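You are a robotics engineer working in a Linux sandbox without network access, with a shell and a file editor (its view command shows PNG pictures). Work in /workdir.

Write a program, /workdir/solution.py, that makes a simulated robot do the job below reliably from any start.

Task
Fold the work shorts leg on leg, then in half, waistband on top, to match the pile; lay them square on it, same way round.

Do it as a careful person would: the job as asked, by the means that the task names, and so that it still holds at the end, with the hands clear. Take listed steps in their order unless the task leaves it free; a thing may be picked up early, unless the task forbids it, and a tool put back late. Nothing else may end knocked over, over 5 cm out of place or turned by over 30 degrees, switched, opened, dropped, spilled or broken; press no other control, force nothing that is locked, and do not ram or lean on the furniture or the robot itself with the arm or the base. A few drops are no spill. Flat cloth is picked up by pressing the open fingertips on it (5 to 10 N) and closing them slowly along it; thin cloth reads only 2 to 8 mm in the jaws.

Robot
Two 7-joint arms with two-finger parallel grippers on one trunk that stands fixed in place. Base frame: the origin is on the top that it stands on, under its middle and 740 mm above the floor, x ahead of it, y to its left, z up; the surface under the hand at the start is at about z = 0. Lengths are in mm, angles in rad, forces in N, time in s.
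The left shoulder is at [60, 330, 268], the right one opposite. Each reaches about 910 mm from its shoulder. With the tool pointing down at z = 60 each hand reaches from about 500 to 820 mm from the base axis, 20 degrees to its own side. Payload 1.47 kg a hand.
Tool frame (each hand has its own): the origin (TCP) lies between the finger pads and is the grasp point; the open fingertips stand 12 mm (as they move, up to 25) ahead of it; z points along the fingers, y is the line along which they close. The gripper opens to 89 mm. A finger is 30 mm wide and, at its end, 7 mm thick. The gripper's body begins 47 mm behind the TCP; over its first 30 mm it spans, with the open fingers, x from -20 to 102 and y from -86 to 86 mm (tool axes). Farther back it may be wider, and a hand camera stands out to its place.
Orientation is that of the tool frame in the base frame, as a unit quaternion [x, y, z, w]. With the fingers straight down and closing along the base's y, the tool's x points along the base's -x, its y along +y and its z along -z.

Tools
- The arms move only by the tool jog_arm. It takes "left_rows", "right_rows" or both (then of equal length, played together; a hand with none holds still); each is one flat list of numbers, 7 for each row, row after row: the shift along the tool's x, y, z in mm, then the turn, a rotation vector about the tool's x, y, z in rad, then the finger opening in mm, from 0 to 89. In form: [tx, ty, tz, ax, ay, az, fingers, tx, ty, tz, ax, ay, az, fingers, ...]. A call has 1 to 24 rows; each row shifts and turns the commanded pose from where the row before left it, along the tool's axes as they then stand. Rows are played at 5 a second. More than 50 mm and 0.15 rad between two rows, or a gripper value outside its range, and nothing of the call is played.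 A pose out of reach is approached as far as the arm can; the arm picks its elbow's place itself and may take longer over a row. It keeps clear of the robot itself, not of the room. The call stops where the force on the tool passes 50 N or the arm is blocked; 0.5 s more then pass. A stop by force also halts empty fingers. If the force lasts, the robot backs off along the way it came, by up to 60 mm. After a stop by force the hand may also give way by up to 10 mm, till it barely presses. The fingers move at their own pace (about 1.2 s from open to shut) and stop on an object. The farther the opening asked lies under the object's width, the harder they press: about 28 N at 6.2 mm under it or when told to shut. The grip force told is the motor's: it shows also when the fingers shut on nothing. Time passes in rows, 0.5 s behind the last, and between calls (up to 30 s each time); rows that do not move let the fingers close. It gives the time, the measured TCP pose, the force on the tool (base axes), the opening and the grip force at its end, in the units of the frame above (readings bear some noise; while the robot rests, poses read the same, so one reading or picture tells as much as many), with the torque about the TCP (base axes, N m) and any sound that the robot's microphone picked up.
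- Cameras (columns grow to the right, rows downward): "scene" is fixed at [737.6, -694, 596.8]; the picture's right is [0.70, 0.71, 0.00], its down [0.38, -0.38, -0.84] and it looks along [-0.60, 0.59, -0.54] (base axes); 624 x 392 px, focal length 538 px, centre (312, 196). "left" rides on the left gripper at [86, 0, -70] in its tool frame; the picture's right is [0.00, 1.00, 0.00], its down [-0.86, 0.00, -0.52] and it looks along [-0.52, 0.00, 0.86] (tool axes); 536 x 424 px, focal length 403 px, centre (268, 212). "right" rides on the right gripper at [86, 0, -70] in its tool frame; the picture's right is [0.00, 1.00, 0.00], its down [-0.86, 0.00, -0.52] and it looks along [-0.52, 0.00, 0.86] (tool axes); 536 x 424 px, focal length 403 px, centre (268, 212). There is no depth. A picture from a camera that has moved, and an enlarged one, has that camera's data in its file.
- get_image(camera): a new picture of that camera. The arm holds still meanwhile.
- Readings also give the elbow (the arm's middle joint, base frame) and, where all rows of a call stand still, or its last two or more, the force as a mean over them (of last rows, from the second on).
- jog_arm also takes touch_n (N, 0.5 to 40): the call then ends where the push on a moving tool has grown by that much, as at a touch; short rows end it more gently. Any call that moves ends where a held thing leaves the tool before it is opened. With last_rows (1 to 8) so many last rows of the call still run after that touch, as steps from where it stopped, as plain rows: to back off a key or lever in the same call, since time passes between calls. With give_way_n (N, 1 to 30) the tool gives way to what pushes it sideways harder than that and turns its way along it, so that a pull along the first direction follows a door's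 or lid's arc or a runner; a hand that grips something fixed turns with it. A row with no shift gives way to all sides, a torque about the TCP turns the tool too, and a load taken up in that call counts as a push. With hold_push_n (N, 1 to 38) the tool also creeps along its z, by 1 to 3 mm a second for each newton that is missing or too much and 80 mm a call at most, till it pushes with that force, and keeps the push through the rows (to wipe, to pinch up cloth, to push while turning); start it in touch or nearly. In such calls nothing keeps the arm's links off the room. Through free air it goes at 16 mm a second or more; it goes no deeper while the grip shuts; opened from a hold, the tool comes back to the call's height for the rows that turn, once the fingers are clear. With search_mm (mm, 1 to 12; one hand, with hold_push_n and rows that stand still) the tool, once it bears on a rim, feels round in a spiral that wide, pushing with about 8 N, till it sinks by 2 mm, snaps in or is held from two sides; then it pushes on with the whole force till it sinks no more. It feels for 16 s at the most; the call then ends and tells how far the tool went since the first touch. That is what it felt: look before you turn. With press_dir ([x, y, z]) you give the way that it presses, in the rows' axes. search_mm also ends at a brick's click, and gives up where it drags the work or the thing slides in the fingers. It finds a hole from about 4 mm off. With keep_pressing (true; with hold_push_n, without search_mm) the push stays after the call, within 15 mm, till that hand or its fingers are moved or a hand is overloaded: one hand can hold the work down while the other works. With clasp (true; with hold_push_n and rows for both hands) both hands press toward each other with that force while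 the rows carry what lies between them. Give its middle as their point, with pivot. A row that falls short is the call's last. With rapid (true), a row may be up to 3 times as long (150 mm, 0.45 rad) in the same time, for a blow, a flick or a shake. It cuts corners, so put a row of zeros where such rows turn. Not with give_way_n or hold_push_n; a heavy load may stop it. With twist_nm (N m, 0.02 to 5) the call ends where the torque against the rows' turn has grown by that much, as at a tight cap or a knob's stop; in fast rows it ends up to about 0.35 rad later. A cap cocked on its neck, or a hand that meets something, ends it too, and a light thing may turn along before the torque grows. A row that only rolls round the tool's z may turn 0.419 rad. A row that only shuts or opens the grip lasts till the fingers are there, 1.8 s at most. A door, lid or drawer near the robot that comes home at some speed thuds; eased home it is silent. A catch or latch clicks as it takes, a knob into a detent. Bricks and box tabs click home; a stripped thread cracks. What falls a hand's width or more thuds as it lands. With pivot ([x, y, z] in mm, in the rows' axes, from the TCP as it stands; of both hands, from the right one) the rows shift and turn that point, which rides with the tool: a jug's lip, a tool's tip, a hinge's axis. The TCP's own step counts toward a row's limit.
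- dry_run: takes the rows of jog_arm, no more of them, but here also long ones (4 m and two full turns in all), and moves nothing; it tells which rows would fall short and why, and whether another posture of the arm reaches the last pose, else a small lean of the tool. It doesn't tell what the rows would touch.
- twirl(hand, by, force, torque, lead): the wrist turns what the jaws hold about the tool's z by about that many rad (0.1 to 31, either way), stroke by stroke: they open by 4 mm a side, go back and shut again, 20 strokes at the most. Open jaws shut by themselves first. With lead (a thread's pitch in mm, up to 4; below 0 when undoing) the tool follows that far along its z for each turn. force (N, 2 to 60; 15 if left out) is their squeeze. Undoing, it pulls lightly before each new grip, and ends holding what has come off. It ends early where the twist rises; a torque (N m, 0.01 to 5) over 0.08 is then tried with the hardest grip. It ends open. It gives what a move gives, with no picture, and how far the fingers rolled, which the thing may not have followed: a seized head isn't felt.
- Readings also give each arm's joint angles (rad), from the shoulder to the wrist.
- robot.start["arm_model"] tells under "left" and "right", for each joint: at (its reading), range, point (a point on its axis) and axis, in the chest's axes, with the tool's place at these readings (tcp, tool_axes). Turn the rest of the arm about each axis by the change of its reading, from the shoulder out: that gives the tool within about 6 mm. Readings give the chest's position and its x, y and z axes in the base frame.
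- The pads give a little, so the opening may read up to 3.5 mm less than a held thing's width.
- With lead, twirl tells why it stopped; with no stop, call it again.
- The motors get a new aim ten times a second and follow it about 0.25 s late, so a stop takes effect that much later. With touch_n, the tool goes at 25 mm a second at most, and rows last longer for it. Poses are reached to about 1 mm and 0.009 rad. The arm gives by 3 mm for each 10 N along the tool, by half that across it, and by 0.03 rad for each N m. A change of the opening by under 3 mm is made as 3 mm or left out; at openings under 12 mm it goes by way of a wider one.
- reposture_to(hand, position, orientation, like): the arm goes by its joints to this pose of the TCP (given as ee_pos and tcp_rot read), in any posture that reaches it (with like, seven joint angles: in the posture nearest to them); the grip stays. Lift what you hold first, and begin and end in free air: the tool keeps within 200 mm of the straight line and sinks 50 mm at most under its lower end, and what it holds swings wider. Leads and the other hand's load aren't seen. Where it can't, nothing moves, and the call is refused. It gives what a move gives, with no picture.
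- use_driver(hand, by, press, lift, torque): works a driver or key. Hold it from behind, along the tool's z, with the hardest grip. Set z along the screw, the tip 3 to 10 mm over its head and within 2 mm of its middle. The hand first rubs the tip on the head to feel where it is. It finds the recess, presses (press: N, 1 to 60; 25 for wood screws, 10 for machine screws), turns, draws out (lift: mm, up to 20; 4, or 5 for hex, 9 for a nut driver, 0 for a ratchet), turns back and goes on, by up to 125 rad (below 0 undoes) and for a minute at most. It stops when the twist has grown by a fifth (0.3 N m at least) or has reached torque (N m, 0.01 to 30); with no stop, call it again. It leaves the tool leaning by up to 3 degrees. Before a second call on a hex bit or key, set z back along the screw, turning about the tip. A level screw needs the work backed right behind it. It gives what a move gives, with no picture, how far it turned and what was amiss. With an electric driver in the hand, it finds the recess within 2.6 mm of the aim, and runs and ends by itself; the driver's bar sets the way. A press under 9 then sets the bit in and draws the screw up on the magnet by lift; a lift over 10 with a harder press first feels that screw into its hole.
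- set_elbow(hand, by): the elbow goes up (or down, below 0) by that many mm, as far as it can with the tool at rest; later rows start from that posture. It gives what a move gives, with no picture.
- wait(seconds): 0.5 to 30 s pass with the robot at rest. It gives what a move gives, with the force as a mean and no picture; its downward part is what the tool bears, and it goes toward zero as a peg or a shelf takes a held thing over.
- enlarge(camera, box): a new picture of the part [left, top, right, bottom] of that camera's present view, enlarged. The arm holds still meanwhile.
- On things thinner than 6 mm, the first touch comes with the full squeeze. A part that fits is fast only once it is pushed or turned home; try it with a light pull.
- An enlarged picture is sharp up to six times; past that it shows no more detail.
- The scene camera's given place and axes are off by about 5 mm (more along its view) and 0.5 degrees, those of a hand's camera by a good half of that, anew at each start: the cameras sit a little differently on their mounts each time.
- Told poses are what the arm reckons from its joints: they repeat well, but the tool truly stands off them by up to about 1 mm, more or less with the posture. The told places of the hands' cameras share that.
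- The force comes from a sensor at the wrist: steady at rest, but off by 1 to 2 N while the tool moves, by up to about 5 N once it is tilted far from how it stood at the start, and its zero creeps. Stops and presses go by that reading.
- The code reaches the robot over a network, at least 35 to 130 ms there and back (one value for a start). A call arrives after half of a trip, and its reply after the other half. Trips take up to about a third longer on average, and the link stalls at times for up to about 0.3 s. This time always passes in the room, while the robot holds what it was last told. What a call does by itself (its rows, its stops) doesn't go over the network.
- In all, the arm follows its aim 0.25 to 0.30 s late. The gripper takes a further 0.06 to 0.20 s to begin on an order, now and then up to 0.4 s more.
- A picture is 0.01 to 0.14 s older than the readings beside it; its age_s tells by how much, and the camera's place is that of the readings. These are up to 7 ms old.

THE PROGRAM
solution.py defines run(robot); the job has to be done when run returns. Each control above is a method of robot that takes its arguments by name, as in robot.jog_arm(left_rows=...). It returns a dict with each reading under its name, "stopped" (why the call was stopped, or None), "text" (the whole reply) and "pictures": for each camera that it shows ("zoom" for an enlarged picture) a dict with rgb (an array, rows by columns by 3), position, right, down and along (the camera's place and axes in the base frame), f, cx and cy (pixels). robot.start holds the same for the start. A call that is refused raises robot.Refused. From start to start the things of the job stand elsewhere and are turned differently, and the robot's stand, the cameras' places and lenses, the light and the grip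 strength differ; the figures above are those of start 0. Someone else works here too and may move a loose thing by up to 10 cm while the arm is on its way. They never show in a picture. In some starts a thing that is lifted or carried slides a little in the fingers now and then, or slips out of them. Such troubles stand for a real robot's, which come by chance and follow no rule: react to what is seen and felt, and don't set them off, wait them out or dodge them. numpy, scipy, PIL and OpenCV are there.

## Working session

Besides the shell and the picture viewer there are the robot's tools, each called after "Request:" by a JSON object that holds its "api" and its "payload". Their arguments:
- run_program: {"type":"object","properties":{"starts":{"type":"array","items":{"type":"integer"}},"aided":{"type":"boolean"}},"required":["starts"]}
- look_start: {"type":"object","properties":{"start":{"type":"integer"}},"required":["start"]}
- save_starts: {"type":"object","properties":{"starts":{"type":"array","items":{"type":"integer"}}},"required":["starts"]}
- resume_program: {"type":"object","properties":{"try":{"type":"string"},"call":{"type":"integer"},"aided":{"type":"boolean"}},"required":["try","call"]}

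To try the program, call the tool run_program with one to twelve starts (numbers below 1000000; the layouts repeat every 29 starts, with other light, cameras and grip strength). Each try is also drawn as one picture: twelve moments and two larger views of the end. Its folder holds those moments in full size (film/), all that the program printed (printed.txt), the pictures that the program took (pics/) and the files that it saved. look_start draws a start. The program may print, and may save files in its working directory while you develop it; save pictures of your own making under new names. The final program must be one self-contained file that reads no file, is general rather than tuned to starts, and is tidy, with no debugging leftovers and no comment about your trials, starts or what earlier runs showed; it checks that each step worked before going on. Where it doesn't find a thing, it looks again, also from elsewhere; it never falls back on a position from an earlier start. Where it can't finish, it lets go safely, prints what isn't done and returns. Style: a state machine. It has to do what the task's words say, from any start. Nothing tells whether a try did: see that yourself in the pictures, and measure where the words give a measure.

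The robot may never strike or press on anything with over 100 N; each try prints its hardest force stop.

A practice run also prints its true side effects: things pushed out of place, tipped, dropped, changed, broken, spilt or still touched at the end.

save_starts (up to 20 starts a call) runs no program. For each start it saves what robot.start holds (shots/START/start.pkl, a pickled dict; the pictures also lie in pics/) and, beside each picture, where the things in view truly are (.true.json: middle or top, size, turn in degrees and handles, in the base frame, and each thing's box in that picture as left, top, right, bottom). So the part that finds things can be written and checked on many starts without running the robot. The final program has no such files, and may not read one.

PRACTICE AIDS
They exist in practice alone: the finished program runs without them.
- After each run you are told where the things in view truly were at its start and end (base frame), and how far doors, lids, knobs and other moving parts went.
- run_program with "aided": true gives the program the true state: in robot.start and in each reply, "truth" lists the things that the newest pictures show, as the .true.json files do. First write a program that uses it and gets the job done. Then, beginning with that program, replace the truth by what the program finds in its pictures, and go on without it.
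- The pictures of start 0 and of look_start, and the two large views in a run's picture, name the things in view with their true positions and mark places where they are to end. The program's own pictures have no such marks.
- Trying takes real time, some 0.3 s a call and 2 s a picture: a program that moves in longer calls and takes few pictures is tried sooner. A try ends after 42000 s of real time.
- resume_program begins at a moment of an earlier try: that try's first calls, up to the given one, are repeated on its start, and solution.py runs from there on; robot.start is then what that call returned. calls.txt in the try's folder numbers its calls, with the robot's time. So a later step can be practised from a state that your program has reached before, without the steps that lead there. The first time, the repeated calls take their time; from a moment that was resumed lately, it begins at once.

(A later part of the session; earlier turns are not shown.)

```bash
cd /workdir && cat src/4_job.py
```

```text
# ---------------------------------------------------------------- handling cloth

TOP = 880.0                      # the height of the hand that the shorts hang from
HIGH_VIEW, CLOSE_VIEW = 740.0, 560.0
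CORNER_PINCH, DEEP_PINCH = 56.0, 74.0      # how much cloth the jaws gather
LEGS_OFF = 24.0                  # legs farther than this from the pattern don't lie on each other
WAIST_OFF = 15.0                 # a waistband farther than this from the pattern is tucked in or turned over
BOTH_LEGS = 5.4                  # jaws that read less on the second fold hold only one leg


class Hands(Arms):
    """Looking, pinching, carrying and laying down."""

    def __init__(self, robot):
        super().__init__(robot)
        self.site = None
        self.tints = {hand: 0.43 for hand in HANDS}

    def picture(self, hand):
        picture = dict(self.robot.get_image(camera=hand)["pictures"][hand])
        picture.update({key: np.array(picture[key], float) for key in ("position", "right", "down", "along")})
        picture["tint"] = self.tints[hand] = cloth_tint(picture) or self.tints[hand]
        return picture

    def rise(self):
        low = [hand for hand in HANDS if self.at[hand][2] < 170.0]
        if low:
            self.go({hand: [carrying(hand, raised(self.at[hand], 200.0), self.at[hand][3])] for hand in low})

    def look(self, points, height=HIGH_VIEW):
        """A picture from above that shows these points."""
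        points = np.atleast_2d(points)
        shifts = np.stack(np.meshgrid(*[np.arange(-120.0, 121.0, 40.0)] * 2), -1).reshape(-1, 2)
        views = [(hand, looking(hand, points.mean(0) + shift, height), shift) for hand in HANDS for shift in shifts
                 if abs(bearing(hand, points.mean(0) + shift)) < 1.5]
        hand, p, _ = max(views, key=lambda v: min(view_margin(v[1], points), 0.07) - 1e-4 * norm(v[2])
                         - 2.0 * behind_robot(v[1], points)
                         - 0.3 * (norm(v[1][4:]) - CAMERA_TILT) - 2e-5 * radius(v[0], v[1]))
        self.rise()
        self.jaws = {side: OPEN for side in HANDS}
        self.travel({hand: p, other(hand): parked(other(hand))})
        return self.picture(hand)

    def touch(self, hands):
        drop = min(self.at[hand][2] for hand in hands) - 5.0
        self.go({hand: [moved(self.at[hand], (0.0, 0.0, -drop))] for hand in hands}, step=5.0, touch_n=3.0)

    def sweep(self, openings):
        """Presses the fingertips on the cloth and closes them along it, to these openings."""
        self.touch(openings)
        for _ in range(3):
            jaws = {hand: [self.jaws[hand]] * 4 + [*np.linspace(self.jaws[hand], max(end, 14.0), 8)[1:], end, end]
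                    for hand, end in openings.items()}
            if self.play({hand: [self.at[hand]] * len(jaws[hand]) for hand in openings}, jaws=jaws, hold_push_n=7.0):
                break
            self.jaws.update({hand: np.clip(self.reply[hand + "_width"], 14.0, OPEN) for hand in openings})
        self.jaws.update(openings)

    def pinch(self, grips, heads, opening, gaps=(), heap=0.0):
        """Pinches up the cloth; a hand for which gaps in it are listed draws those shut first."""
        def above(z, places):
            return {hand: [carrying(hand, raised(p, z + self.site.floor(p)), heads[hand])] for hand, p in places.items()}

        gaps = dict(gaps)
        first = {hand: gaps[hand][0][0] if hand in gaps else p for hand, p in grips.items()}
        self.rise()
        self.jaws.update({hand: OPEN if hand in gaps else opening for hand in grips})
        self.travel({hand: above(150.0 + heap, first)[hand][0] if hand in grips else parked(hand) for hand in HANDS})
        self.must(above(52.0 + heap, first))
        for hand, places in gaps.items():
            for place, gap in places:
                if self.jaws[hand] < OPEN:
                    self.set_jaws([hand], OPEN)
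                    self.must(above(50.0, {hand: place}))
                self.sweep({hand: OPEN - gap})
                self.must(above(50.0, {hand: place}))
            self.set_jaws([hand], opening)
        self.sweep(dict.fromkeys(grips, 0.0))
        self.confirm_hold(grips)

    def pair(self, middle, turn, span, z, wish=(0.0, 0.0)):
        """Both hands' poses round middle; they turn along with the cloth between them."""
        return {hand: carrying(hand, raised(middle + SIDE[hand] * unit(turn) * span / 2, z),
                               self.at[hand][3] + turn - course(self.at), wish) for hand in HANDS}

    def follow(self, pairs, step=40.0):
        self.must({hand: [p[hand] for p in pairs] for hand in HANDS}, step)

    def middle(self):
        return (self.at["left"][:2] + self.at["right"][:2]) / 2

    def lift(self, z, drift):
        """Raises both hands to z, moving them by drift on the way."""
        self.follow([self.pair(self.middle() + share ** 2 * drift, course(self.at), norm(self.span()),
                               self.at["left"][2] + share * (z - self.at["left"][2]))
                     for share in (0.25, 0.5, 0.75, 1.0)], 30.0)

    def carry(self, middle, turn, span, z):
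        start = np.array([*self.middle(), course(self.at), norm(self.span()), self.at["left"][2]])
        stations = np.linspace(start, [*middle, turn, span, z], 7)[1:]
        for s in stations[:-1]:
            s[:2] = self.site.passing_place(s[:2], unit(s[2]) * s[3] / 2)
        self.follow([self.pair(s[:2], *s[2:]) for s in stations])

    def tighten(self, widest, pull):
        """Draws the hands apart till the cloth pulls with that force, or they are that far apart."""
        def part(by):
            shift = self.span() / norm(self.span()) * by / 2
            return {hand: [moved(self.at[hand], SIDE[hand] * shift)] for hand in HANDS}

        self.wait(0.5)
        slack = min(self.tension(), 3.0)
        self.go(part(lack(norm(self.span()), widest)), step=5.0, touch_n=3.0)
        for _ in range(4):
            missing = pull - self.tension() + slack
            by = min(np.clip(1.5 * missing, -12.0, 12.0), widest - norm(self.span()))
            if abs(by) < 3.0:
                break
            self.go(part(by), step=5.0)

    def lay(self, lane, ends, hang, run, lead=90.0, floor=0.0, lean=0.0, least=0.0):
        """Lowers the cloth, which hangs that deep, while drawing it run mm along the lane; lets go at its origin.
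        Over the first lead mm only its end trails, so that it can't tuck under.
        The jaws have to read that least thickness till the end."""
        at = {hand: lane(0.0, ends[hand]) for hand in HANDS}
        middle, turn, span = (at["left"] + at["right"]) / 2, course(at), norm(self.span())
        low = max(floor, *(self.site.floor(p) for p in at.values())) + 34.0
        back, z = -unit(lane.turn), floor + hang

        def station(behind, height):
            wish = back * lean * np.clip(1.0 - behind / 200.0, 0.0, 1.0)
            return self.pair(middle + back * behind, turn, span, height, wish)

        self.carry(middle + back * run, turn, span, z + 55.0)
        self.wait(0.6)
        self.confirm_layers(least)
        slope = np.linspace((run - lead, z - 0.55 * lead), (40.0, max(z - run + 0.45 * lead + 25.0, low + 35.0)), 5)
        self.follow([station(run, z)] + [station(*s) for s in slope] + [station(30.0, low + 25.0)], 25.0)
        self.follow([station(12.0, low + 3.0), station(0.0, low)], 10.0)
        self.confirm_layers(least)
        self.let_go()

    def let_go(self):
        hands = sorted(self.holding)
        self.set_jaws(hands, 44.0)
        back = {hand: (0.0, 0.0, 15.0) - 25.0 * axes_of(self.at[hand])[:, 2] for hand in hands}
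        self.go({hand: [moved(self.at[hand], back[hand])] for hand in hands}, 15.0)
        self.rise()

    def put_down(self):
        """Lowers what a single hand holds on the table, lets go and parks both hands."""
        if len(self.holding) == 1:
            hand, = self.holding
            spot = self.site.hanging_spot()
            self.travel({hand: carrying(hand, raised(spot, max(self.at[hand][2], 200.0)), bearing(hand, spot))})
            self.must({hand: [carrying(hand, raised(spot, 120.0), bearing(hand, spot))]}, 25.0)
        if self.holding:
            self.let_go()
        self.rise()
        self.travel({hand: parked(hand) for hand in HANDS})

    def take(self, grips, lane, ends, run, opening, gaps=()):
        """Pinches the cloth with both hands, turned so that they can go on along that lane."""
        stations = [grips] + [{hand: lane(along, ends[hand]) for hand in HANDS} for along in (-run, 0.0)]
        self.pinch(grips, {hand: self.site.head_for(hand, stations) for hand in HANDS}, opening, gaps)

    def find_low_corner(self, holder, swing):
        """Lets the shorts hang from the holder, and looks at their end from the side with the other hand."""
        taker, spot = other(holder), self.site.hanging_spot()
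        head = bearing(holder, spot)
        self.jaws[taker] = OPEN
        if self.at[holder][2] < 400.0:
            self.must({holder: [carrying(holder, raised(self.at[holder], 420.0), self.at[holder][3])]})
        self.travel({holder: carrying(holder, raised(spot - 30.0 * unit(head), TOP), head),
                     taker: facing(taker, raised(spot, 250.0), 420.0, swing)})
        self.wait(1.5)
        pictures = [self.picture(taker)]
        end = hanging_end(pictures[0])
        aim = pictures[0]["position"] + 420.0 * end[0] if end else raised(spot, 420.0)
        for side in (1.0, -1.0, 0.0, 1.0, -1.0, 0.0, 1.0):
            point = raised(aim + side * 35.0 * pictures[0]["right"], np.clip(aim[2], 170.0, 420.0) + side * 20.0)
            self.must({taker: [facing(taker, point, 400.0, swing)]})
            pictures = pictures[-2:] + [self.picture(taker)]
            corners = [lowest_corner(main, [p for p in pictures if p is not main]) for main in pictures[:0:-1]]
            corners = [c for c in corners if c is not None and norm(c[:2] - spot) < 230.0]
            if len(corners) == 2 and (norm(corners[0] - corners[1]) < 30.0):
                return np.mean(corners, 0)
        if not corners:
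            raise Setback("no low corner is seen")
        return corners[0]

    def grab(self, hand, point):
        """Takes a hanging corner: the open jaws pass under its tip and rise round it."""
        at = facing(hand, point, 0.0)
        forward = raised(at[4:] / norm(at[4:]), 0.0)
        at[:3] = point + 32.0 * forward
        self.jaws[hand] = OPEN
        self.must({hand: [moved(at, (0.0, 0.0, -45.0) - 130.0 * forward)]})
        self.must({hand: [moved(at, (0.0, 0.0, -38.0) - 15.0 * forward), at]}, 25.0)
        self.set_jaws([hand], 0.0)
        self.confirm_hold([hand])

    def beside(self, span, heights):
        """Poses side by side over the table."""
        spot = self.site.hanging_spot()
        return {hand: carrying(hand, raised(spot + (20.0, SIDE[hand] * span / 2), heights[hand]), SIDE[hand] * QUARTER)
                for hand in HANDS}

    def change_over(self):
        """Raises the lower hand past the upper one, so that cloth which is draped over its corner falls off."""
        lower = min(HANDS, key=lambda hand: self.at[hand][2])
        rise = np.clip(norm(self.span()) - 400.0, 0.0, 170.0)
        goals = self.beside(250.0, {lower: 600.0 + rise, other(lower): 600.0})
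        halfway = {hand: (self.at[hand] + goals[hand]) / 2 for hand in HANDS}
        for hand, p in halfway.items():
            halfway[hand] = carrying(hand, p[:3] + (0.0, SIDE[hand] * (40.0 + 0.3 * rise), 0.0), p[3], p[4:])
        self.follow([halfway, goals])


# ---------------------------------------------------------------- the job

class Job:
    """The state machine: each state is a method that returns the next one."""

    VISITS = 24

    def __init__(self, robot):
        self.robot, self.hands = robot, Hands(robot)
        self.site = self.lane = self.pictures = self.shorts = self.hidden = self.unknown = self.waist = None
        self.grabs, self.spreads, self.lifted = 0, 0, False
        self.setbacks = Counter()

    def run(self):
        state, visits = self.survey, Counter()
        while state:
            visits[state] += 1
            if visits[state] > self.VISITS:
                return self.give_up(state.__name__)
            try:
                state = state()
            except (Setback, self.robot.Refused) as trouble:
                print("%s: %s" % (state.__name__, trouble))
                self.setbacks[state.__name__] += 1
                if self.lane:
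                    self.site.failed.append(self.lane)
                state = self.recover

    def cloth_in(self, blue):
        """Notes which cells show the shorts, and which ones can't tell."""
        covered = (blue > WOOD_BLUE) & (blue < CLOTH_BLUE) & (self.site.table > 10.0)
        self.hidden = np.isnan(blue) | ndimage.binary_opening(covered, iterations=6)
        self.unknown = self.hidden | (self.site.off_pile < 6.0)
        cloth = (blue > CLOTH_BLUE) & ~self.unknown & (self.site.table > -40.0) & (norm(CELLS) > 70.0)
        labels, _ = ndimage.label(ndimage.binary_opening(cloth, iterations=2))
        cores = np.unique(labels[depth_in(cloth) > 24.0])
        self.shorts = np.isin(labels, cores[cores > 0])

    def view(self, points, height=HIGH_VIEW):
        """Looks at the shorts round these points, from further places till their edges there are seen."""
        wanted = np.any([norm(CELLS - point) < 70.0 for point in points], 0)
        blue, self.hidden = np.full(CELLS.shape[:2], np.nan), np.ones(CELLS.shape[:2], bool)
        self.pictures = []
        for _ in range(3):
            self.pictures.append(self.hands.look(points, height))
            seen = plan_view(self.pictures[-1:], 6.0)
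            blue = np.where(self.hidden & ~np.isnan(seen), seen, blue)
            self.cloth_in(blue)
            hidden = largest(ndimage.binary_dilation(self.shorts, iterations=2) & self.hidden & wanted)
            if hidden.sum() < 20:
                break
            points = CELLS[hidden][::10]
        if not self.shorts.any():
            raise Setback("the shorts are not where they were laid")

    def follow_pile(self, blue):
        """Notes where the pile is now, unless the shorts hide it."""
        site = self.site
        site.set_pile(find_pile((blue > CLOTH_BLUE) & (site.table > -40.0), site.pile(*PILE_MIDDLE)) or site.pile)

    def survey(self):
        """Finds the table, the pile and the shorts; after a miss it looks from other places."""
        hands = self.hands
        hands.rise()
        hands.jaws = {hand: OPEN for hand in HANDS}
        ahead, aside = ((390.0, 390.0), (480.0, 300.0), (320.0, 480.0))[self.setbacks["survey"] % 3]
        hands.travel({hand: looking(hand, np.array([ahead, SIDE[hand] * aside]), HIGH_VIEW) for hand in HANDS})
        pictures = [hands.picture(hand) for hand in HANDS] + [hands.look(np.array([(90.0, 0.0), (560.0, 0.0)]))]
        blue = plan_view(pictures, 25.0)
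        if self.site is None:
            wood = np.fmin.reduce([plan_view([p], 0.0) for p in pictures]) < WOOD_BLUE
            table = hull(largest(ndimage.binary_opening(wood | (blue > CLOTH_BLUE), iterations=4)))
            pile = find_pile((blue > CLOTH_BLUE) & table)
            if pile is None:
                raise Setback("the pile is not found")
            self.site = hands.site = Site(table, pile)
        else:
            self.follow_pile(blue)
        self.cloth_in(blue)
        if not self.shorts.any() and not self.lifted:
            raise Setback("the shorts are not found")
        return self.pick

    def pick(self):
        """Pinches a part of the shorts that juts out."""
        if self.shorts.any():
            spots, middle = CELLS[abs(depth_in(self.shorts) - 22.0) < 2.0], CELLS[self.shorts].mean(0)
        else:
            # Shorts that don't show beside the pile lie on it: its hem corner and its middle are tried in turn.
            spots = self.site.pile(*(([250.0], [170.0]), ([140.0], [130.0]))[self.setbacks["pick"] % 2])
            middle = self.site.pile.origin
        costs = {hand: 4.0 * self.site.pinch_cost(hand, spots) - norm(spots - middle)
                 + 0.5 * lack(520.0, radius(hand, spots)) for hand in HANDS}
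        hand = min(HANDS, key=lambda h: costs[h].min())
        spot = spots[np.argmin(costs[hand])]
        out = bearing(hand, spot)
        head = out + wrap(angle_of(spot - middle) + QUARTER - out, np.pi)
        self.hands.pinch({hand: spot}, {hand: head}, CORNER_PINCH, heap=45.0)
        self.grabs, self.spreads, self.lifted = 0, 0, True
        return self.hang

    def hang(self):
        """Takes the lowest corner of the hanging shorts; in the end each hand has one."""
        hands = self.hands
        holder, = hands.holding
        corner = hands.find_low_corner(holder, (0.0, -0.3, 0.2)[self.setbacks["hang"] % 3])
        length = norm(hands.at[holder][:3] - corner)
        hands.grab(other(holder), corner)
        self.grabs += 1
        hands.change_over()
        if self.grabs > 1 and length > 560.0 or self.grabs > 3 and length > 450.0:
            hands.follow([hands.beside(min(0.75 * length, 500.0), dict.fromkeys(HANDS, 550.0))])
            hands.tighten(min(0.85 * length, 540.0), 3.0)
            return self.lay_by_hems
        hands.set_jaws([holder], 70.0)
        return self.hang

    def lay_by_hems(self):
        """Draws the shorts down by their outer hem corners, so that the waist comes to lie flat."""
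        span = norm(self.hands.span())
        self.lane = self.site.hem_lane(span)
        self.hands.lay(self.lane, {hand: SIDE[hand] * span / 2 for hand in HANDS}, LENGTH - 28.0, HEM_RUN, lead=180.0)
        self.spreads += 1
        self.view(self.lane([-290, -290, -290, -170, -170, 0], [-200, 0, 200, -250, 250, 0]))
        self.waist, off = find_waist(self.shorts, self.unknown, self.lane.turn + np.pi)
        band = band_shows(self.pictures, self.waist, (-150.0, 0.0, 150.0), 10.0)
        if band.sum() > 1 and off < (1.6 if band.all() else 0.7) * WAIST_OFF:
            return self.lay_by_waist
        square = abs(wrap(self.waist.turn + QUARTER - self.lane.turn)) < 0.4
        trails = square and self.lane.local(self.waist.origin)[0] < -150.0
        return self.take_hems if trails and (band.sum() > 1 or off < 3 * WAIST_OFF) else self.pick

    def lay_by_waist(self):
        """Lifts the shorts by the waist's corners and draws them down, so that the legs come to lie flat."""
        hands, site = self.hands, self.site
        grips = self.share_out(*waist_grips(self.shorts, self.waist))
        self.lane = site.waist_lane()
        hands.take(grips, self.lane, {hand: -SIDE[hand] * WAIST for hand in HANDS}, WAIST_RUN, CORNER_PINCH)
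        hands.lift(480.0, 0.7 * (CELLS[self.shorts].mean(0) - hands.middle()))
        hands.tighten(2 * WAIST + 40.0, 9.0)
        span = norm(hands.span())
        hands.lay(self.lane, {hand: -SIDE[hand] * span / 2 for hand in HANDS}, LENGTH - INSET, WAIST_RUN)
        self.view(self.lane([25, 25, 25, -250, -460, -460], [-190, 0, 190, 0, -90, 90]))
        self.waist, off = find_waist(self.shorts, self.unknown, self.lane.turn)
        if off < WAIST_OFF and seam_grips(self.shorts, self.unknown, self.waist):
            return self.fold_legs
        site.failed.append(self.lane)
        return self.take_hems

    def share_out(self, a, b):
        """Which hand takes which of the two grips."""
        left, right = min((a, b), (b, a), key=lambda pair: self.site.pair_cost(*pair))
        if self.site.pair_cost(left, right) > 130.0:
            raise Setback("the corners are out of reach")
        return {"left": left, "right": right}

    def take_hems(self):
        """Takes the outer hem corners again, if the shorts didn't come to lie as they should."""
        hands, waist = self.hands, self.waist
        if self.spreads > 2:
            return self.pick
        reach = np.clip(waist.local(CELLS[self.shorts])[:, 1].max(), 200.0, LENGTH)
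        self.view(waist([-HEM, HEM, -HEM, HEM], [reach, reach, reach - 120.0, reach - 120.0]))
        shorts = self.shorts & (self.site.table > 0.0)
        a, b = (corner_grip(shorts, unit(waist.turn + QUARTER + side * 0.9)) for side in (1, -1))
        if norm(a - b) < 420.0:
            return self.pick
        hands.take(self.share_out(a, b), self.site.hem_lane(540.0), {hand: SIDE[hand] * 270.0 for hand in HANDS},
                   HEM_RUN, CORNER_PINCH)
        hands.lift(400.0, 0.5 * (CELLS[self.shorts].mean(0) - hands.middle()))
        hands.carry(self.site.hanging_spot() + (30.0, 0.0), QUARTER, min(norm(a - b) - 15.0, 480.0), 530.0)
        hands.tighten(540.0, 4.0)
        return self.lay_by_hems

    def fold_legs(self):
        """Lifts the shorts by their centre seam, so that leg hangs on leg, and draws them down."""
        waist, gaps = seam_grips(self.shorts, self.unknown, self.waist)
        hems, plans = gaps[-1][0], []
        for hand in HANDS:
            grips = {hand: waist, other(hand): hems}
            lane, cost = self.site.legs_lane(hand)
            plans.append((cost + 1.5 * self.site.pair_cost(grips["left"], grips["right"]), hand, grips, lane))
        _, hand, grips, self.lane = min(plans, key=lambda plan: plan[0])
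        span = norm(waist - hems)
        ends = {hand: SEAM_INSET - LENGTH / 2, other(hand): SEAM_INSET - LENGTH / 2 + span}
        self.hands.take(grips, self.lane, ends, HEM + 15.0, DEEP_PINCH, {other(hand): gaps})
        self.hands.lift(HEM + 70.0, np.zeros(2))
        self.hands.tighten(span + 15.0, 3.0)
        self.hands.lay(self.lane, ends, HEM, HEM + 15.0, lean=0.4)
        return self.halve

    def halve(self):
        """Lifts the folded legs by their middle, so that they hang in half, and draws them down on the pile."""
        site, hands = self.site, self.hands
        self.follow_pile(plan_view([hands.look(site.pile(*PIECE.T), CLOSE_VIEW)], PILE_TOP - 4.0))
        self.view(self.lane(IN_JAWS - PATTERN[:, 0], PATTERN[:, 1] - LENGTH / 2), CLOSE_VIEW + 60.0)
        guess = Frame(self.lane(IN_JAWS, -LENGTH / 2), self.lane.turn + np.pi)
        legs, off, hems = find_legs(self.shorts, self.unknown, guess)
        if off > LEGS_OFF:
            raise Setback("the legs don't lie on each other")
        # A slightly slanted fold brings the hems out as far as they are on the pile.
        slant = np.clip((PIECE_WIDTH - hems) / (2 * (LENGTH - FOLD)), 0.02, 0.07)
        grips = {hand: legs(out, -FOLD - slant * (out - HEM / 2)) for hand, out in FOLD_GRIPS.items()}
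        lane = Frame(site.pile(6.0, 18.0 + slant * HEM / 2), site.pile.turn - QUARTER - slant)
        hands.take(grips, lane, FOLD_GRIPS, FOLD, DEEP_PINCH)
        hands.lift(FOLD + 70.0, np.zeros(2))
        hands.lay(lane, FOLD_GRIPS, FOLD - 10.0, FOLD - 5.0, floor=PILE_TOP, lean=0.4, least=BOTH_LEGS)
        return self.check

    def fault(self):
        """What is wrong with the shorts on the pile, if anything."""
        pile = self.site.pile
        pictures = [self.hands.look(pile(*PIECE.T), CLOSE_VIEW)]
        cloth = ndimage.binary_opening(plan_view(pictures, PILE_TOP + 15.0) > CLOTH_BLUE, iterations=2)
        cells = pile.local(CELLS[largest(cloth & (self.site.off_pile < 60.0))])
        if (abs(cells - PILE_MIDDLE) - PILE_SIZE / 2).max(initial=0.0) > 15.0:
            return "the shorts stick out over the pile"
        band, places = Frame(pile(*PIECE[-1]), pile.turn + np.pi), np.linspace(-30.0, -160.0, 5)
        if band_shows(pictures, band, places, PILE_TOP + 18.0).sum() < 3:
            pictures.append(self.hands.look(band(places, 20.0), CLOSE_VIEW - 130.0))
        if band_shows(pictures, band, places, PILE_TOP + 18.0).sum() < 2:
            return "the waistband doesn't show on top"
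        return None

    def check(self):
        """Takes the shorts off the pile again unless they lie square on it, with their waistband where the pile's is."""
        fault = self.fault()
        if not fault:
            return self.finish
        print("check: " + fault)
        self.shorts[:] = False
        return self.pick

    def finish(self):
        self.hands.put_down()
        print("Done: the shorts lie folded on the pile.")

    def recover(self):
        """Goes on from what the hands still hold."""
        hands = self.hands
        hands.wait(0.5)
        if len(hands.holding) == 2:
            hands.rise()
            hands.change_over()
            hands.set_jaws(["left"], 70.0)
        free = [hand for hand in HANDS if hand not in hands.holding]
        hands.set_jaws(free, OPEN)
        hands.rise()
        hands.travel({hand: parked(hand) for hand in free})
        if self.setbacks["hang"] % 4 == 3:
            hands.put_down()
            self.setbacks["hang"] += 1
        return self.hang if hands.holding else self.survey

    def give_up(self, step):
        with suppress(Setback, self.robot.Refused):
            self.hands.put_down()
        self.hands.set_jaws(HANDS, OPEN)
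        print("Not done: the shorts are not folded on the pile; the step '%s' kept failing." % step)


def run(robot):
    Job(robot).run()
```

```bash
cd /workdir && cat src/2_sight.py src/3_plan.py
```

```text
# ---------------------------------------------------------------- sight

CELL = 2.0
CORNER = np.array([-100.0, -900.0])
CELLS = CORNER + CELL * np.stack(np.meshgrid(np.arange(550), np.arange(950), indexing="ij"), -1)
CLOTH_BLUE, WOOD_BLUE = -0.33, -0.88

# One side of the flat shorts: out from the centre seam, and down from the waist.
LENGTH, WAIST, HEM, CROTCH = 465.0, 190.0, 290.0, 270.0
PATTERN = np.array([(0, 0), (WAIST, 8), (WAIST, 44), (209, 68), (245, 150), (271, CROTCH),
                    (HEM, LENGTH), (26, LENGTH - 4), (0, CROTCH)], float)
INSET, SEAM_INSET = 22.0, 60.0     # of the grips from the waist's edge: at its corners and in its middle
STITCHES = (10, 29)                # of the waistband's light lines from its edge
# A piece of the pile: out from its straight side, and from its fold toward its waistband.
PIECE = np.array([(0, 0), (272, 0), (HEM, 40), (HEM, 197), (211, 197), (WAIST, 224), (WAIST, 264), (0, 264)], float)
PILE_MIDDLE, PILE_SIZE, PILE_TOP = np.array([154.0, 134.0]), np.array([317.0, 278.0]), 32.0


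class Frame:
    """A place and a turn on the table, or an array of them."""

    def __init__(self, origin, turn):
        self.origin, self.turn = np.asarray(origin, float), turn

    def __call__(self, x, y):
        x, y = np.asarray(x, float)[..., None], np.asarray(y, float)[..., None]
        return self.origin + x * unit(self.turn) + y * unit(self.turn + QUARTER)

    def local(self, points):
        d = np.asarray(points)[..., :2] - self.origin
        return np.stack([d @ unit(self.turn), d @ unit(self.turn + QUARTER)], -1)


def project(picture, points):
    d = np.asarray(points, float) - picture["position"]
    depth = np.maximum(d @ picture["along"], 1.0)
    return np.stack([picture["cx"] + picture["f"] * (d @ picture["right"]) / depth,
                     picture["cy"] + picture["f"] * (d @ picture["down"]) / depth], -1)


def sample(image, picture, points):
    """The image's values at these points; NaN where the picture doesn't show them."""
    pixels = project(picture, points).astype(np.float32)
    return cv2.remap(image, pixels[..., 0], pixels[..., 1], cv2.INTER_LINEAR,
                     borderMode=cv2.BORDER_CONSTANT, borderValue=np.nan)


def slopes(picture):
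    rows, columns = np.indices(picture["rgb"].shape[:2])
    return (columns - picture["cx"]) / picture["f"], (rows - picture["cy"]) / picture["f"]


def colours(picture):
    """Log of blue over red, and brightness."""
    rgb = cv2.GaussianBlur(picture["rgb"][:, :, :3].astype(np.float32), (0, 0), 0.7) + 4.0
    return np.log(rgb[..., 2] / rgb[..., 0]), rgb[..., 1]


def cloth_tint(picture):
    """How blue this camera sees the cloth from above; None where it shows too little of it."""
    blue, _ = colours(picture)
    return float(np.median(blue[blue > 0.15])) if picture["along"][2] < -0.7 and (blue > 0.15).sum() > 4000 else None


def blueness(picture):
    """Blue over red, counted from the cloth's own; NaN where the open fingers stand."""
    across, down = slopes(picture)
    return np.where((down > 0.15) & (abs(across) > 0.29), np.nan, colours(picture)[0] - picture["tint"]).astype(np.float32)


def view_margin(p, points):
    """How far, as a slope, the points stay inside the free part of the picture from the hand's pose p."""
    d = (raised(points, 0.0) - p[:3]) @ axes_of(p) - CAMERA_AT
    sin, cos = np.sin(CAMERA_TILT), np.cos(CAMERA_TILT)
    depth = d @ (-sin, 0.0, cos)
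    across, down = abs(d[:, 1]) / depth, d @ (-cos, 0.0, -sin) / depth
    return np.minimum.reduce([0.64 - across, 0.5 - abs(down), np.maximum(0.15 - down, 0.29 - across)]).min()


def behind_robot(p, points):
    """The share of the points that an arm's base hides from the hand's camera at pose p."""
    eye = p[:3] + axes_of(p) @ CAMERA_AT
    return np.mean([radius(hand, points + (eye[:2] - points) * z / eye[2]) < wide
                    for hand in HANDS for z, wide in ((170.0, 90.0), (320.0, 135.0))])


def plan_view(pictures, z):
    """Blueness over the table's cells."""
    return np.fmax.reduce([sample(blueness(p), p, raised(CELLS, z)) for p in pictures])


def largest(mask):
    labels, count = ndimage.label(mask)
    return labels == 1 + np.argmax(np.bincount(labels.ravel())[1:]) if count else mask


def depth_in(mask):
    """How far each cell lies inside the mask; below zero outside it."""
    inner, outer = (cv2.distanceTransform(m.astype(np.uint8), cv2.DIST_L2, 5) for m in (mask, ~mask))
    return CELL * np.where(mask, np.minimum(inner, 1e3) - 0.5, 0.5 - np.minimum(outer, 1e3))


def lookup(field, points):
    index = np.moveaxis((np.asarray(points)[..., :2] - CORNER) / CELL, -1, 0)
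    return ndimage.map_coordinates(field, index.reshape(2, -1), order=1, mode="nearest").reshape(index.shape[1:])


def filled(polygon):
    corners = np.round((polygon - CORNER) / CELL * 16)[:, ::-1].astype(np.int32)
    return cv2.fillPoly(np.zeros(CELLS.shape[:2], np.uint8), [corners], 1, shift=4) > 0


def hull(mask):
    return filled(cv2.convexHull(CELLS[mask].astype(np.float32))[:, 0])


def outline(polygon, spacing=8.0):
    ends = zip(polygon, np.roll(polygon, -1, 0))
    return np.vstack([np.linspace(a, b, int(norm(b - a) / spacing) + 1, endpoint=False) for a, b in ends])


def edge_distance(mask, unknown=None):
    """How far each cell lies from the mask's edge; NaN where that can't be seen."""
    off = abs(depth_in(mask))
    return off if unknown is None else np.where(depth_in(unknown) < -6.0, off, np.nan)


def fit(off, points, frame, weights=1.0, reach=45.0):
    """Moves frame so that the points, given in it, lie on the edge whose distance is given."""
    middle = points.mean(0)
    steps = np.stack(np.meshgrid(*[np.linspace(-1.0, 1.0, 7)] * 3), -1).reshape(-1, 1, 3)
    best = np.append(frame(*middle), frame.turn)
    while reach > 1.0:
        tried = best + steps * reach * (1.0, 1.0, 1.0 / 200.0)
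        far = np.nan_to_num(lookup(off, Frame(tried[..., :2], tried[..., 2])(*(points - middle).T)), nan=12.0)
        best = tried[np.argmin((weights * np.log1p((far / max(reach / 4, 4.0)) ** 2)).sum(-1)), 0]
        reach *= 0.5
    return Frame(Frame(best[:2], best[2])(*-middle), best[2])


def find_pile(cloth, near=None):
    """The top piece's frame; None unless most of its outline lies on the cloth's edge."""
    depth, rim = depth_in(cloth), outline(PIECE)
    middles = CELLS[::6, ::6][depth[::6, ::6] > 80.0]
    if near is not None:
        middles = middles[norm(middles - near) < 170.0]
    if not len(middles):
        return None
    turns = np.radians(np.arange(0.0, 360.0, 6.0))
    shapes = Frame(np.zeros(2), turns[:, None])(*(rim[::3] - rim.mean(0)).T)
    cost = np.minimum(abs(lookup(depth, middles[:, None, None] + shapes) - 4.0), 25.0).mean(-1)
    m, t = np.unravel_index(np.argmin(cost), cost.shape)
    frame = Frame(Frame(middles[m], turns[t])(*-rim.mean(0)), turns[t])
    # The piece underneath may show at the fold and the hems, so those edges count little.
    weights = np.where((rim[:, 1] > 200.0) | (rim[:, 0] < 1.0) & (rim[:, 1] > 130.0), 1.0, 0.2)
    frame = fit(abs(depth), rim, frame, weights, 20.0)
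    return frame if np.mean(abs(lookup(depth, frame(*rim.T)) - 7.0) < 15.0) > 0.6 else None


def corner_grip(shorts, toward):
    """A grip just inside the corner that lies farthest that way."""
    cells = CELLS[shorts]
    tip = cells[np.argmax(cells @ toward)]
    inward = cells[norm(cells - tip) < 60.0].mean(0) - tip
    return tip + inward / (norm(inward) + 1e-6) * 28.0


def find_waist(shorts, unknown, toward):
    """The pattern's frame at the end of the shorts that lies that way, and how far the waistband is off it at worst."""
    rim = outline(np.array([(WAIST, 40), (WAIST, 0), (-WAIST, 0), (-WAIST, 40)]), 5.0)
    rim = rim[rim[:, 1] < 35.0]
    ends = rim[:, 1] > 0.0
    off, cells, found = edge_distance(shorts, unknown), CELLS[shorts], []
    for turn in toward + np.array([-0.3, 0.0, 0.3]):
        ahead = cells @ unit(turn)
        waist = Frame(cells[ahead > ahead.max() - 60.0].mean(0) + 25.0 * unit(turn), turn + QUARTER)
        waist = fit(off, rim, waist, np.where(ends, 2.5, 1.0), 60.0)
        far = lookup(off, waist(*rim.T))
        seen = ~np.isnan(far)
        hips = filled(waist([-WAIST, WAIST, WAIST, -WAIST], [0, 0, 130, 130]))
        backed = shorts[hips].mean() > 0.4 and (shorts | unknown)[hips].mean() > 0.85
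        found.append((waist, far[seen].max() if backed and seen.mean() > 0.35 and seen[ends].sum() > 4 else np.inf))
    return min(found, key=lambda f: f[1])


def band_shows(pictures, waist, places, z):
    """At which of these places along the waist's frame the waistband's two light lines of stitching are seen."""
    along, down = np.meshgrid(np.arange(-20.0, 21.0), np.arange(STITCHES[0] - 24.0, STITCHES[1] + 25.0))
    apart, contrast = STITCHES[1] - STITCHES[0], []
    for picture in pictures:
        bright = np.log(picture["rgb"][:, :, :2].mean(-1, dtype=np.float32) + 4.0)
        rows = np.array([[sample(bright, picture, raised(waist(out + along, down + slope * along), z)).mean(1)
                          for slope in np.linspace(-0.28, 0.28, 9)] for out in places])
        ridges = ndimage.maximum_filter1d(np.nan_to_num(rows[..., 3:-3] - np.maximum(rows[..., :-6], rows[..., 6:])), 3)
        contrast.append(np.minimum(ridges[..., :-apart], ridges[..., apart:]).max((1, 2)))
    return np.max(contrast, 0) > 0.03


def waist_grips(shorts, waist):
    """Grips just inside the waist's two corners."""
    out, down = waist.local(CELLS[shorts]).T
    grips = []
    for side in (1.0, -1.0):
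        top = down[abs(side * out - WAIST + 35.0) < 12.0].min(initial=10.0)
        edge = (side * out)[abs(down - top - 20.0) < 8.0].max(initial=WAIST - 10.0)
        grips.append(waist(side * (edge - 14.0), top + INSET))
    return grips


def find_slit(shorts, unknown, waist):
    """The slit between the legs, from the crotch to the hems: rows of place, width and distance from the waist."""
    out, rows = np.arange(-170.0, 171.0, 1.0), []
    depth = depth_in(shorts | ndimage.binary_dilation(unknown, iterations=3))
    for down in np.arange(CROTCH - 70.0, LENGTH + 40.0, 4.0):
        runs, _ = ndimage.label(lookup(depth, waist(out, down + 0 * out)) < 0.0)
        run = runs[abs(out - (rows[-1][0] if rows else 0.0)) < (12.0 if rows else 45.0)].max()
        if run:
            slit = out[runs == run]
            if rows and np.ptp(slit) > rows[-1][1] + 30.0 or abs(slit).max() > 165.0:
                break
            rows.append((slit.mean(), np.ptp(slit), down))
        elif rows:
            break
    return np.array(rows).reshape(-1, 3)


def seam_grips(shorts, unknown, waist):
    """If the shorts lie open: the grip under the waistband, and the places and widths at which the legs are to be
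    drawn together, the last of them at the hems. Else None."""
    slit = find_slit(shorts, unknown, waist)
    if len(slit) < 30 or not CROTCH - 18.0 < slit[0, 2] < CROTCH + 35.0 or slit[-1, 2] < LENGTH - 35.0:
        return None
    slit, gaps = slit[:-7], []
    if abs(slit[-1, 0]) > 45.0 or slit[0, 1] > 55.0 or slit[-1, 1] > 150.0:
        return None
    while True:
        rest = slit[:, 1] - 1.1 * sum(gap for _, gap in gaps)
        row = np.flatnonzero(rest < 60.0)[-1]
        gaps.append((waist(slit[row, 0], slit[row, 2]), max(rest[row] - 4.0, 0.0)))
        if row == len(slit) - 1 or len(gaps) > 3:
            return waist(0.0, SEAM_INSET), gaps


def find_legs(shorts, unknown, guess):
    """Of the shorts lying leg on leg: their frame, whose y points to the waist, how far their edge is off the pattern
    at worst, and how far out their hems reach."""
    rim, off = outline(PATTERN * (1, -1), 5.0), edge_distance(shorts, unknown)
    upper = rim[:, 1] > -CROTCH
    legs = fit(off, rim, guess, np.where(upper, 1.0, 0.15))
    missing = np.nanmax(lookup(off, legs(*rim.T)) * np.where(upper, 1.0, 0.6), initial=0.0)
    room = np.vstack([PATTERN[:-2], (0.0, LENGTH)]) * (1, -1)
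    jutting = -depth_in(filled(legs(*room.T)))[shorts].min()
    out, up = legs.local(CELLS[shorts]).T
    return legs, max(missing, 0.7 * jutting), out[up < 70.0 - LENGTH].max(initial=HEM - 10.0)


def hanging_cloth(picture):
    """In a level picture: how much each pixel is cloth, and its ray."""
    across, down = slopes(picture)
    rays = picture["along"] + across[..., None] * picture["right"] + down[..., None] * picture["down"]
    bright = colours(picture)[1]
    least = np.interp(bright, (15.0, 40.0, 110.0, 150.0), (-0.58, -0.44, -0.36, -0.1))
    shade = np.clip((blueness(picture) - least) / 0.12 + 0.5, 0.0, 1.0).astype(np.float32)
    return shade, rays


def hanging_end(picture):
    """The rays to the hanging cloth's lowest point and to the middle of the cloth round it; None if there is none."""
    shade, rays = hanging_cloth(picture)
    over_pile = rays[..., 2] > (40.0 - picture["position"][2]) / 1150.0
    labels, _ = ndimage.label(ndimage.binary_opening((shade > 0.5) & over_pile, iterations=3))
    above = np.bincount(labels[rays[..., 2] > 0.25], minlength=2)[1:]
    if above.max() < 700:
        return None
    cloth = rays[labels == 1 + np.argmax(above)]
    tip = cloth[cloth[:, 2] < cloth[:, 2].min() + 0.004]
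    tip = tip[np.argmin(norm(tip - np.median(tip, 0)))]
    return tip, cloth[norm(cloth - tip) < 0.13].mean(0)


def lowest_corner(main, others):
    """Where to take the hanging cloth: just above its lowest point, ranged by stereo. None if that isn't clear."""
    end = hanging_end(main)
    if end is None:
        return None
    tip, inner = end
    shade, rays = hanging_cloth(main)
    near = (norm(rays - tip) < 0.1) & ~np.isnan(shade)
    weights = np.exp(-(norm(rays[near] - tip) / 0.06) ** 2)
    ranges = 1.0 / np.linspace(1.0 / 680.0, 1.0 / 190.0, 200)
    points = main["position"] + ranges[:, None, None] * rays[near]
    errors = np.array([abs(sample(hanging_cloth(p)[0], p, points) - shade[near]) for p in others])
    cost = np.nan_to_num(errors, nan=0.15).mean(0) @ weights / weights.sum()
    best = np.argmin(cost)
    if cost[best] > 0.17 or cost[best] > 0.6 * np.median(cost) or best in (0, len(cost) - 1):
        return None
    return main["position"] + ranges[best] * tip + 28.0 * (inner - tip) / (norm(inner - tip) + 1e-9)


# ---------------------------------------------------------------- where to work

FOLD = 261.0                     # from the waist to the second fold
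PIECE_WIDTH = 313.0              # of a folded piece, at its hems
FOLD_GRIPS = {"right": 32.0, "left": 220.0}
IN_JAWS = 24.0                   # a held fold comes to lie this far beyond the hands
HEM_RUN, WAIST_RUN = 330.0, 465.0    # how far the hands draw the shorts along the table
HEM_TRAIL = 275.0                # how far behind the hands the waist comes to lie, of shorts held by their hems


class Site:
    """The table and the pile on it; rates places by how many mm they lack."""

    def __init__(self, table, pile):
        self.table, self.failed = depth_in(table), []
        self.set_pile(pile)
        spots = CELLS[::10, ::10][(self.table[::10, ::10] > 10.0) & (CELLS[::10, ::10, 0] > 40.0)]
        spots = spots[(radius("left", spots) < 850.0) & (radius("right", spots) < 850.0)]
        turns = np.radians(np.arange(0.0, 360.0, 10.0))
        self.lanes = Frame(np.repeat(spots, len(turns), 0), np.tile(turns, len(spots)))

    def set_pile(self, frame):
        self.pile = frame
        self.off_pile = -depth_in(filled(frame(*PIECE.T)) | filled(frame(*(PIECE + (16.0, -20.0)).T)))

    def floor(self, points):
        """The height of what a hand finds under it there."""
        return np.where(lookup(self.off_pile, points) < 35.0, PILE_TOP, 0.0)

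    def hand_cost(self, hand, points, farthest=700.0, nearest=205.0):
        far = radius(hand, points)
        return (lack(far, nearest) + lack(farthest, far) + lack(radius(other(hand), points), 210.0)
                + lack(norm(points), 135.0) + lack(points[..., 0], 70.0))

    def pinch_cost(self, hand, points):
        off_pile = lookup(self.off_pile, points)
        return (self.hand_cost(hand, points) + lack(lookup(self.table, points), 25.0)
                + 0.7 * lack(abs(off_pile), 55.0) + 15.0 * (off_pile < 0.0))

    def on_pile(self, points, margin=20.0):
        return np.minimum(lack(lookup(self.off_pile, points), margin), 60.0)

    def cloth_cost(self, points):
        """For points all over the cloth, on the first axis."""
        robot = lack(np.minimum(radius("left", points), radius("right", points)), 95.0) + lack(norm(points), 80.0)
        over = lack(lookup(self.table, points), 5.0)
        return robot.max(0) + 0.6 * over.mean(0) + lack(130.0, over.max(0)) + 3.0 * self.on_pile(points).mean(0)

    @staticmethod
    def crossing(left, right):
        return 2.5 * lack(np.minimum(*(clearance(raised(left, z), raised(right, z)) for z in (30.0, 170.0))), 170.0)

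    def pair_cost(self, left, right):
        return self.pinch_cost("left", left) + self.pinch_cost("right", right) + self.crossing(left, right)

    def choose(self, rough, fine):
        """The best lane: rough rates all of them, fine adds to that for the better ones."""
        cost = rough(self.lanes)
        for lane in self.failed:
            cost += 15.0 * ((norm(self.lanes.origin - lane.origin) < 45.0) & (abs(wrap(self.lanes.turn - lane.turn)) < 0.2))
        good = np.argsort(cost)[:2000]
        lanes = Frame(self.lanes.origin[good], self.lanes.turn[good])
        cost = cost[good] + fine(lanes)
        best = np.argmin(cost)
        return Frame(lanes.origin[best], lanes.turn[best]), cost[best]

    def drag_cost(self, lanes, ends, run, rim):
        """The hands, at ends across the lane, draw the cloth with that rim along it to its origin."""
        points = np.vstack([rim, (rim[::2] + rim.mean(0)) / 2])
        cost = self.cloth_cost(lanes(points[:, :1], points[:, 1:]))
        for hand, across in ends.items():
            end, start = lanes(0.0, across), lanes(-run, across)
            cost += (self.hand_cost(hand, end, 740.0) + self.hand_cost(hand, start, 800.0, 165.0)
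                     + self.hand_cost(hand, (start + end) / 2, 790.0, 185.0)
                     + lack(lookup(self.table, end), 20.0) + 0.5 * self.floor(end))
        return cost

    def hem_lane(self, span):
        """Where to draw the shorts down by their hems, away from the robot; the waist stays within reach."""
        ends = {hand: SIDE[hand] * span / 2 for hand in HANDS}
        rim = outline(np.array([(0, -span / 2), (0, span / 2), (-170, 270), (-HEM_TRAIL, WAIST), (-HEM_TRAIL, -WAIST),
                                (-170, -270)]), 70.0)

        def grips(lanes):
            return [lanes(-HEM_TRAIL, SIDE[hand] * (WAIST - 25.0)) for hand in HANDS]

        def rough(lanes):
            return (self.drag_cost(lanes, ends, HEM_RUN, rim)
                    + sum(lack(lookup(self.table, lanes(0.0, ends[hand])), 55.0) for hand in HANDS)
                    + sum(self.on_pile(lanes(-HEM_TRAIL, across), 40.0) for across in (-WAIST, 0.0, WAIST))
                    + sum(lack(radius(hand, lanes(-HEM_RUN, across)), 135.0)
                          for hand in HANDS for across in (-95.0, 0.0, 95.0))
                    + 1.5 * sum(self.pinch_cost(hand, p) for hand, p in zip(HANDS, grips(lanes))))

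        def fine(lanes):
            return (sum(self.crossing(*(lanes(along, ends[hand]) for hand in HANDS)) for along in (0.0, -HEM_RUN))
                    + self.crossing(*grips(lanes)) + 8.0 * abs(wrap(lanes.turn)))

        return self.choose(rough, fine)[0]

    def waist_lane(self):
        """Where to draw the shorts down by their waist, toward the robot; their centre seam stays within reach."""
        ends = {hand: -SIDE[hand] * (WAIST - 15.0) for hand in HANDS}
        side = np.column_stack([INSET - PATTERN[1:-2, 1], PATTERN[1:-2, 0]])
        rim = outline(np.vstack([side, side[::-1] * (1, -1)]), 90.0)

        onward = {hand: self.legs_lane(hand)[1] for hand in HANDS}

        def seam_cost(lanes, crossing):
            waist, hems = lanes(INSET - SEAM_INSET, 0.0), lanes(2 * INSET - LENGTH, 0.0)
            return np.minimum(*(onward[hand] + 1.5 * (self.pinch_cost("left", left) + self.pinch_cost("right", right))
                                + (self.crossing(left, right) if crossing else 0.0)
                                for hand, left, right in (("left", waist, hems), ("right", hems, waist))))

        def rough(lanes):
            corners = [self.on_pile(lanes(INSET, side * WAIST), 35.0) for side in (1, -1)]
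            seam = sum(self.on_pile(lanes(INSET - down, 0.0), margin)
                       for down, margin in ((SEAM_INSET, 30.0), (CROTCH, 35.0), (LENGTH - INSET, 70.0)))
            in_view = 4.0 * seam + np.minimum(*corners) + 0.4 * np.maximum(*corners)
            return self.drag_cost(lanes, ends, WAIST_RUN, rim) + seam_cost(lanes, False) + in_view

        def fine(lanes):
            return (sum(self.crossing(*(lanes(along, ends[hand]) for hand in HANDS)) for along in (0.0, -WAIST_RUN))
                    + seam_cost(lanes, True) - seam_cost(lanes, False) + 8.0 * abs(wrap(lanes.turn - np.pi)))

        return self.choose(rough, fine)[0]

    def legs_lane(self, waist_hand):
        """Where to draw the shorts down from their seam; the waist lies on the lane's right."""
        reach = LENGTH / 2 - INSET
        ends = {waist_hand: SEAM_INSET - LENGTH / 2, other(waist_hand): reach}
        rim = outline(np.column_stack([-PATTERN[:, 0], PATTERN[:, 1] - LENGTH / 2]), 90.0)

        def grips(lanes, finger=0.0):
            return [lanes(IN_JAWS - FOLD_GRIPS[hand], FOLD - LENGTH / 2 + finger) for hand in HANDS]

        def rough(lanes):
            return (self.drag_cost(lanes, ends, HEM + 20.0, rim)
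                    + sum(self.hand_cost(hand, lanes(35.0, ends[hand]), 760.0) for hand in HANDS)
                    + lack(lookup(self.table, lanes(-HEM, reach)), -20.0)
                    + sum(0.2 * self.on_pile(lanes(-out, -LENGTH / 2)) for out in (0.0, 50.0, 100.0))
                    + 0.2 * self.on_pile(lanes(-HEM, LENGTH / 2))
                    + sum(1.5 * self.pinch_cost(hand, p) for hand, p in zip(HANDS, grips(lanes)))
                    + sum(3.0 * self.on_pile(p, 32.0) for finger in (-44.0, 44.0) for p in grips(lanes, finger))
                    + 60.0 * lack(np.sin(lanes.turn + np.pi), -0.1))

        def fine(lanes):
            return self.crossing(*grips(lanes)) + sum(
                self.crossing(*(lanes(along, ends[hand]) for hand in HANDS)) for along in (0.0, -HEM))

        return self.choose(rough, fine)

    def hanging_spot(self):
        """Where both hands reach high, well over the table."""
        spots = self.lanes.origin
        far = np.maximum(radius("left", spots), radius("right", spots))
        return spots[np.argmin(lack(465.0, far) + 0.5 * lack(lookup(self.table, spots), 200.0) + lack(spots[:, 0], 360.0))]

    def head_for(self, hand, stations):
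        """The hand's head at the first of the stations that both hands pass, with the jaws square to their span."""
        def cost(head):
            total = 0.0
            for at in stations:
                now = head + course(at) - course(stations[0])
                camera = at[hand] + 100.0 * unit(now)
                total += (400.0 * lack(2.75, abs(now - bearing(hand, at[hand]))) + lack(norm(camera), 150.0)
                          + lack(radius(hand, camera), 190.0) + 0.5 * lack(norm(camera - at[other(hand)]), 220.0)
                          + lack(640.0, radius(hand, at[hand])) * lack(np.cos(now - bearing(hand, at[hand])), 0.3))
            return total + 3.0 * abs(head - SIDE[hand] * QUARTER)

        return min(course(stations[0]) + np.pi * np.arange(-2, 2), key=cost)

    def passing_place(self, middle, half):
        """The place nearest to middle at which both hands, half to either side of it, have room."""
        shifts = np.stack(np.meshgrid(*[np.arange(-150.0, 151.0, 25.0)] * 2), -1).reshape(-1, 2)
        left, right = middle + shifts + half, middle + shifts - half
        cost = self.hand_cost("left", left, 760.0) + self.hand_cost("right", right, 760.0) + self.crossing(left, right)
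        return middle + shifts[np.argmin(cost + 0.3 * norm(shifts))]


def course(at):
    """The bearing from the right hand to the left one."""
    return QUARTER + wrap(angle_of(at["left"][:2] - at["right"][:2]) - QUARTER)
```

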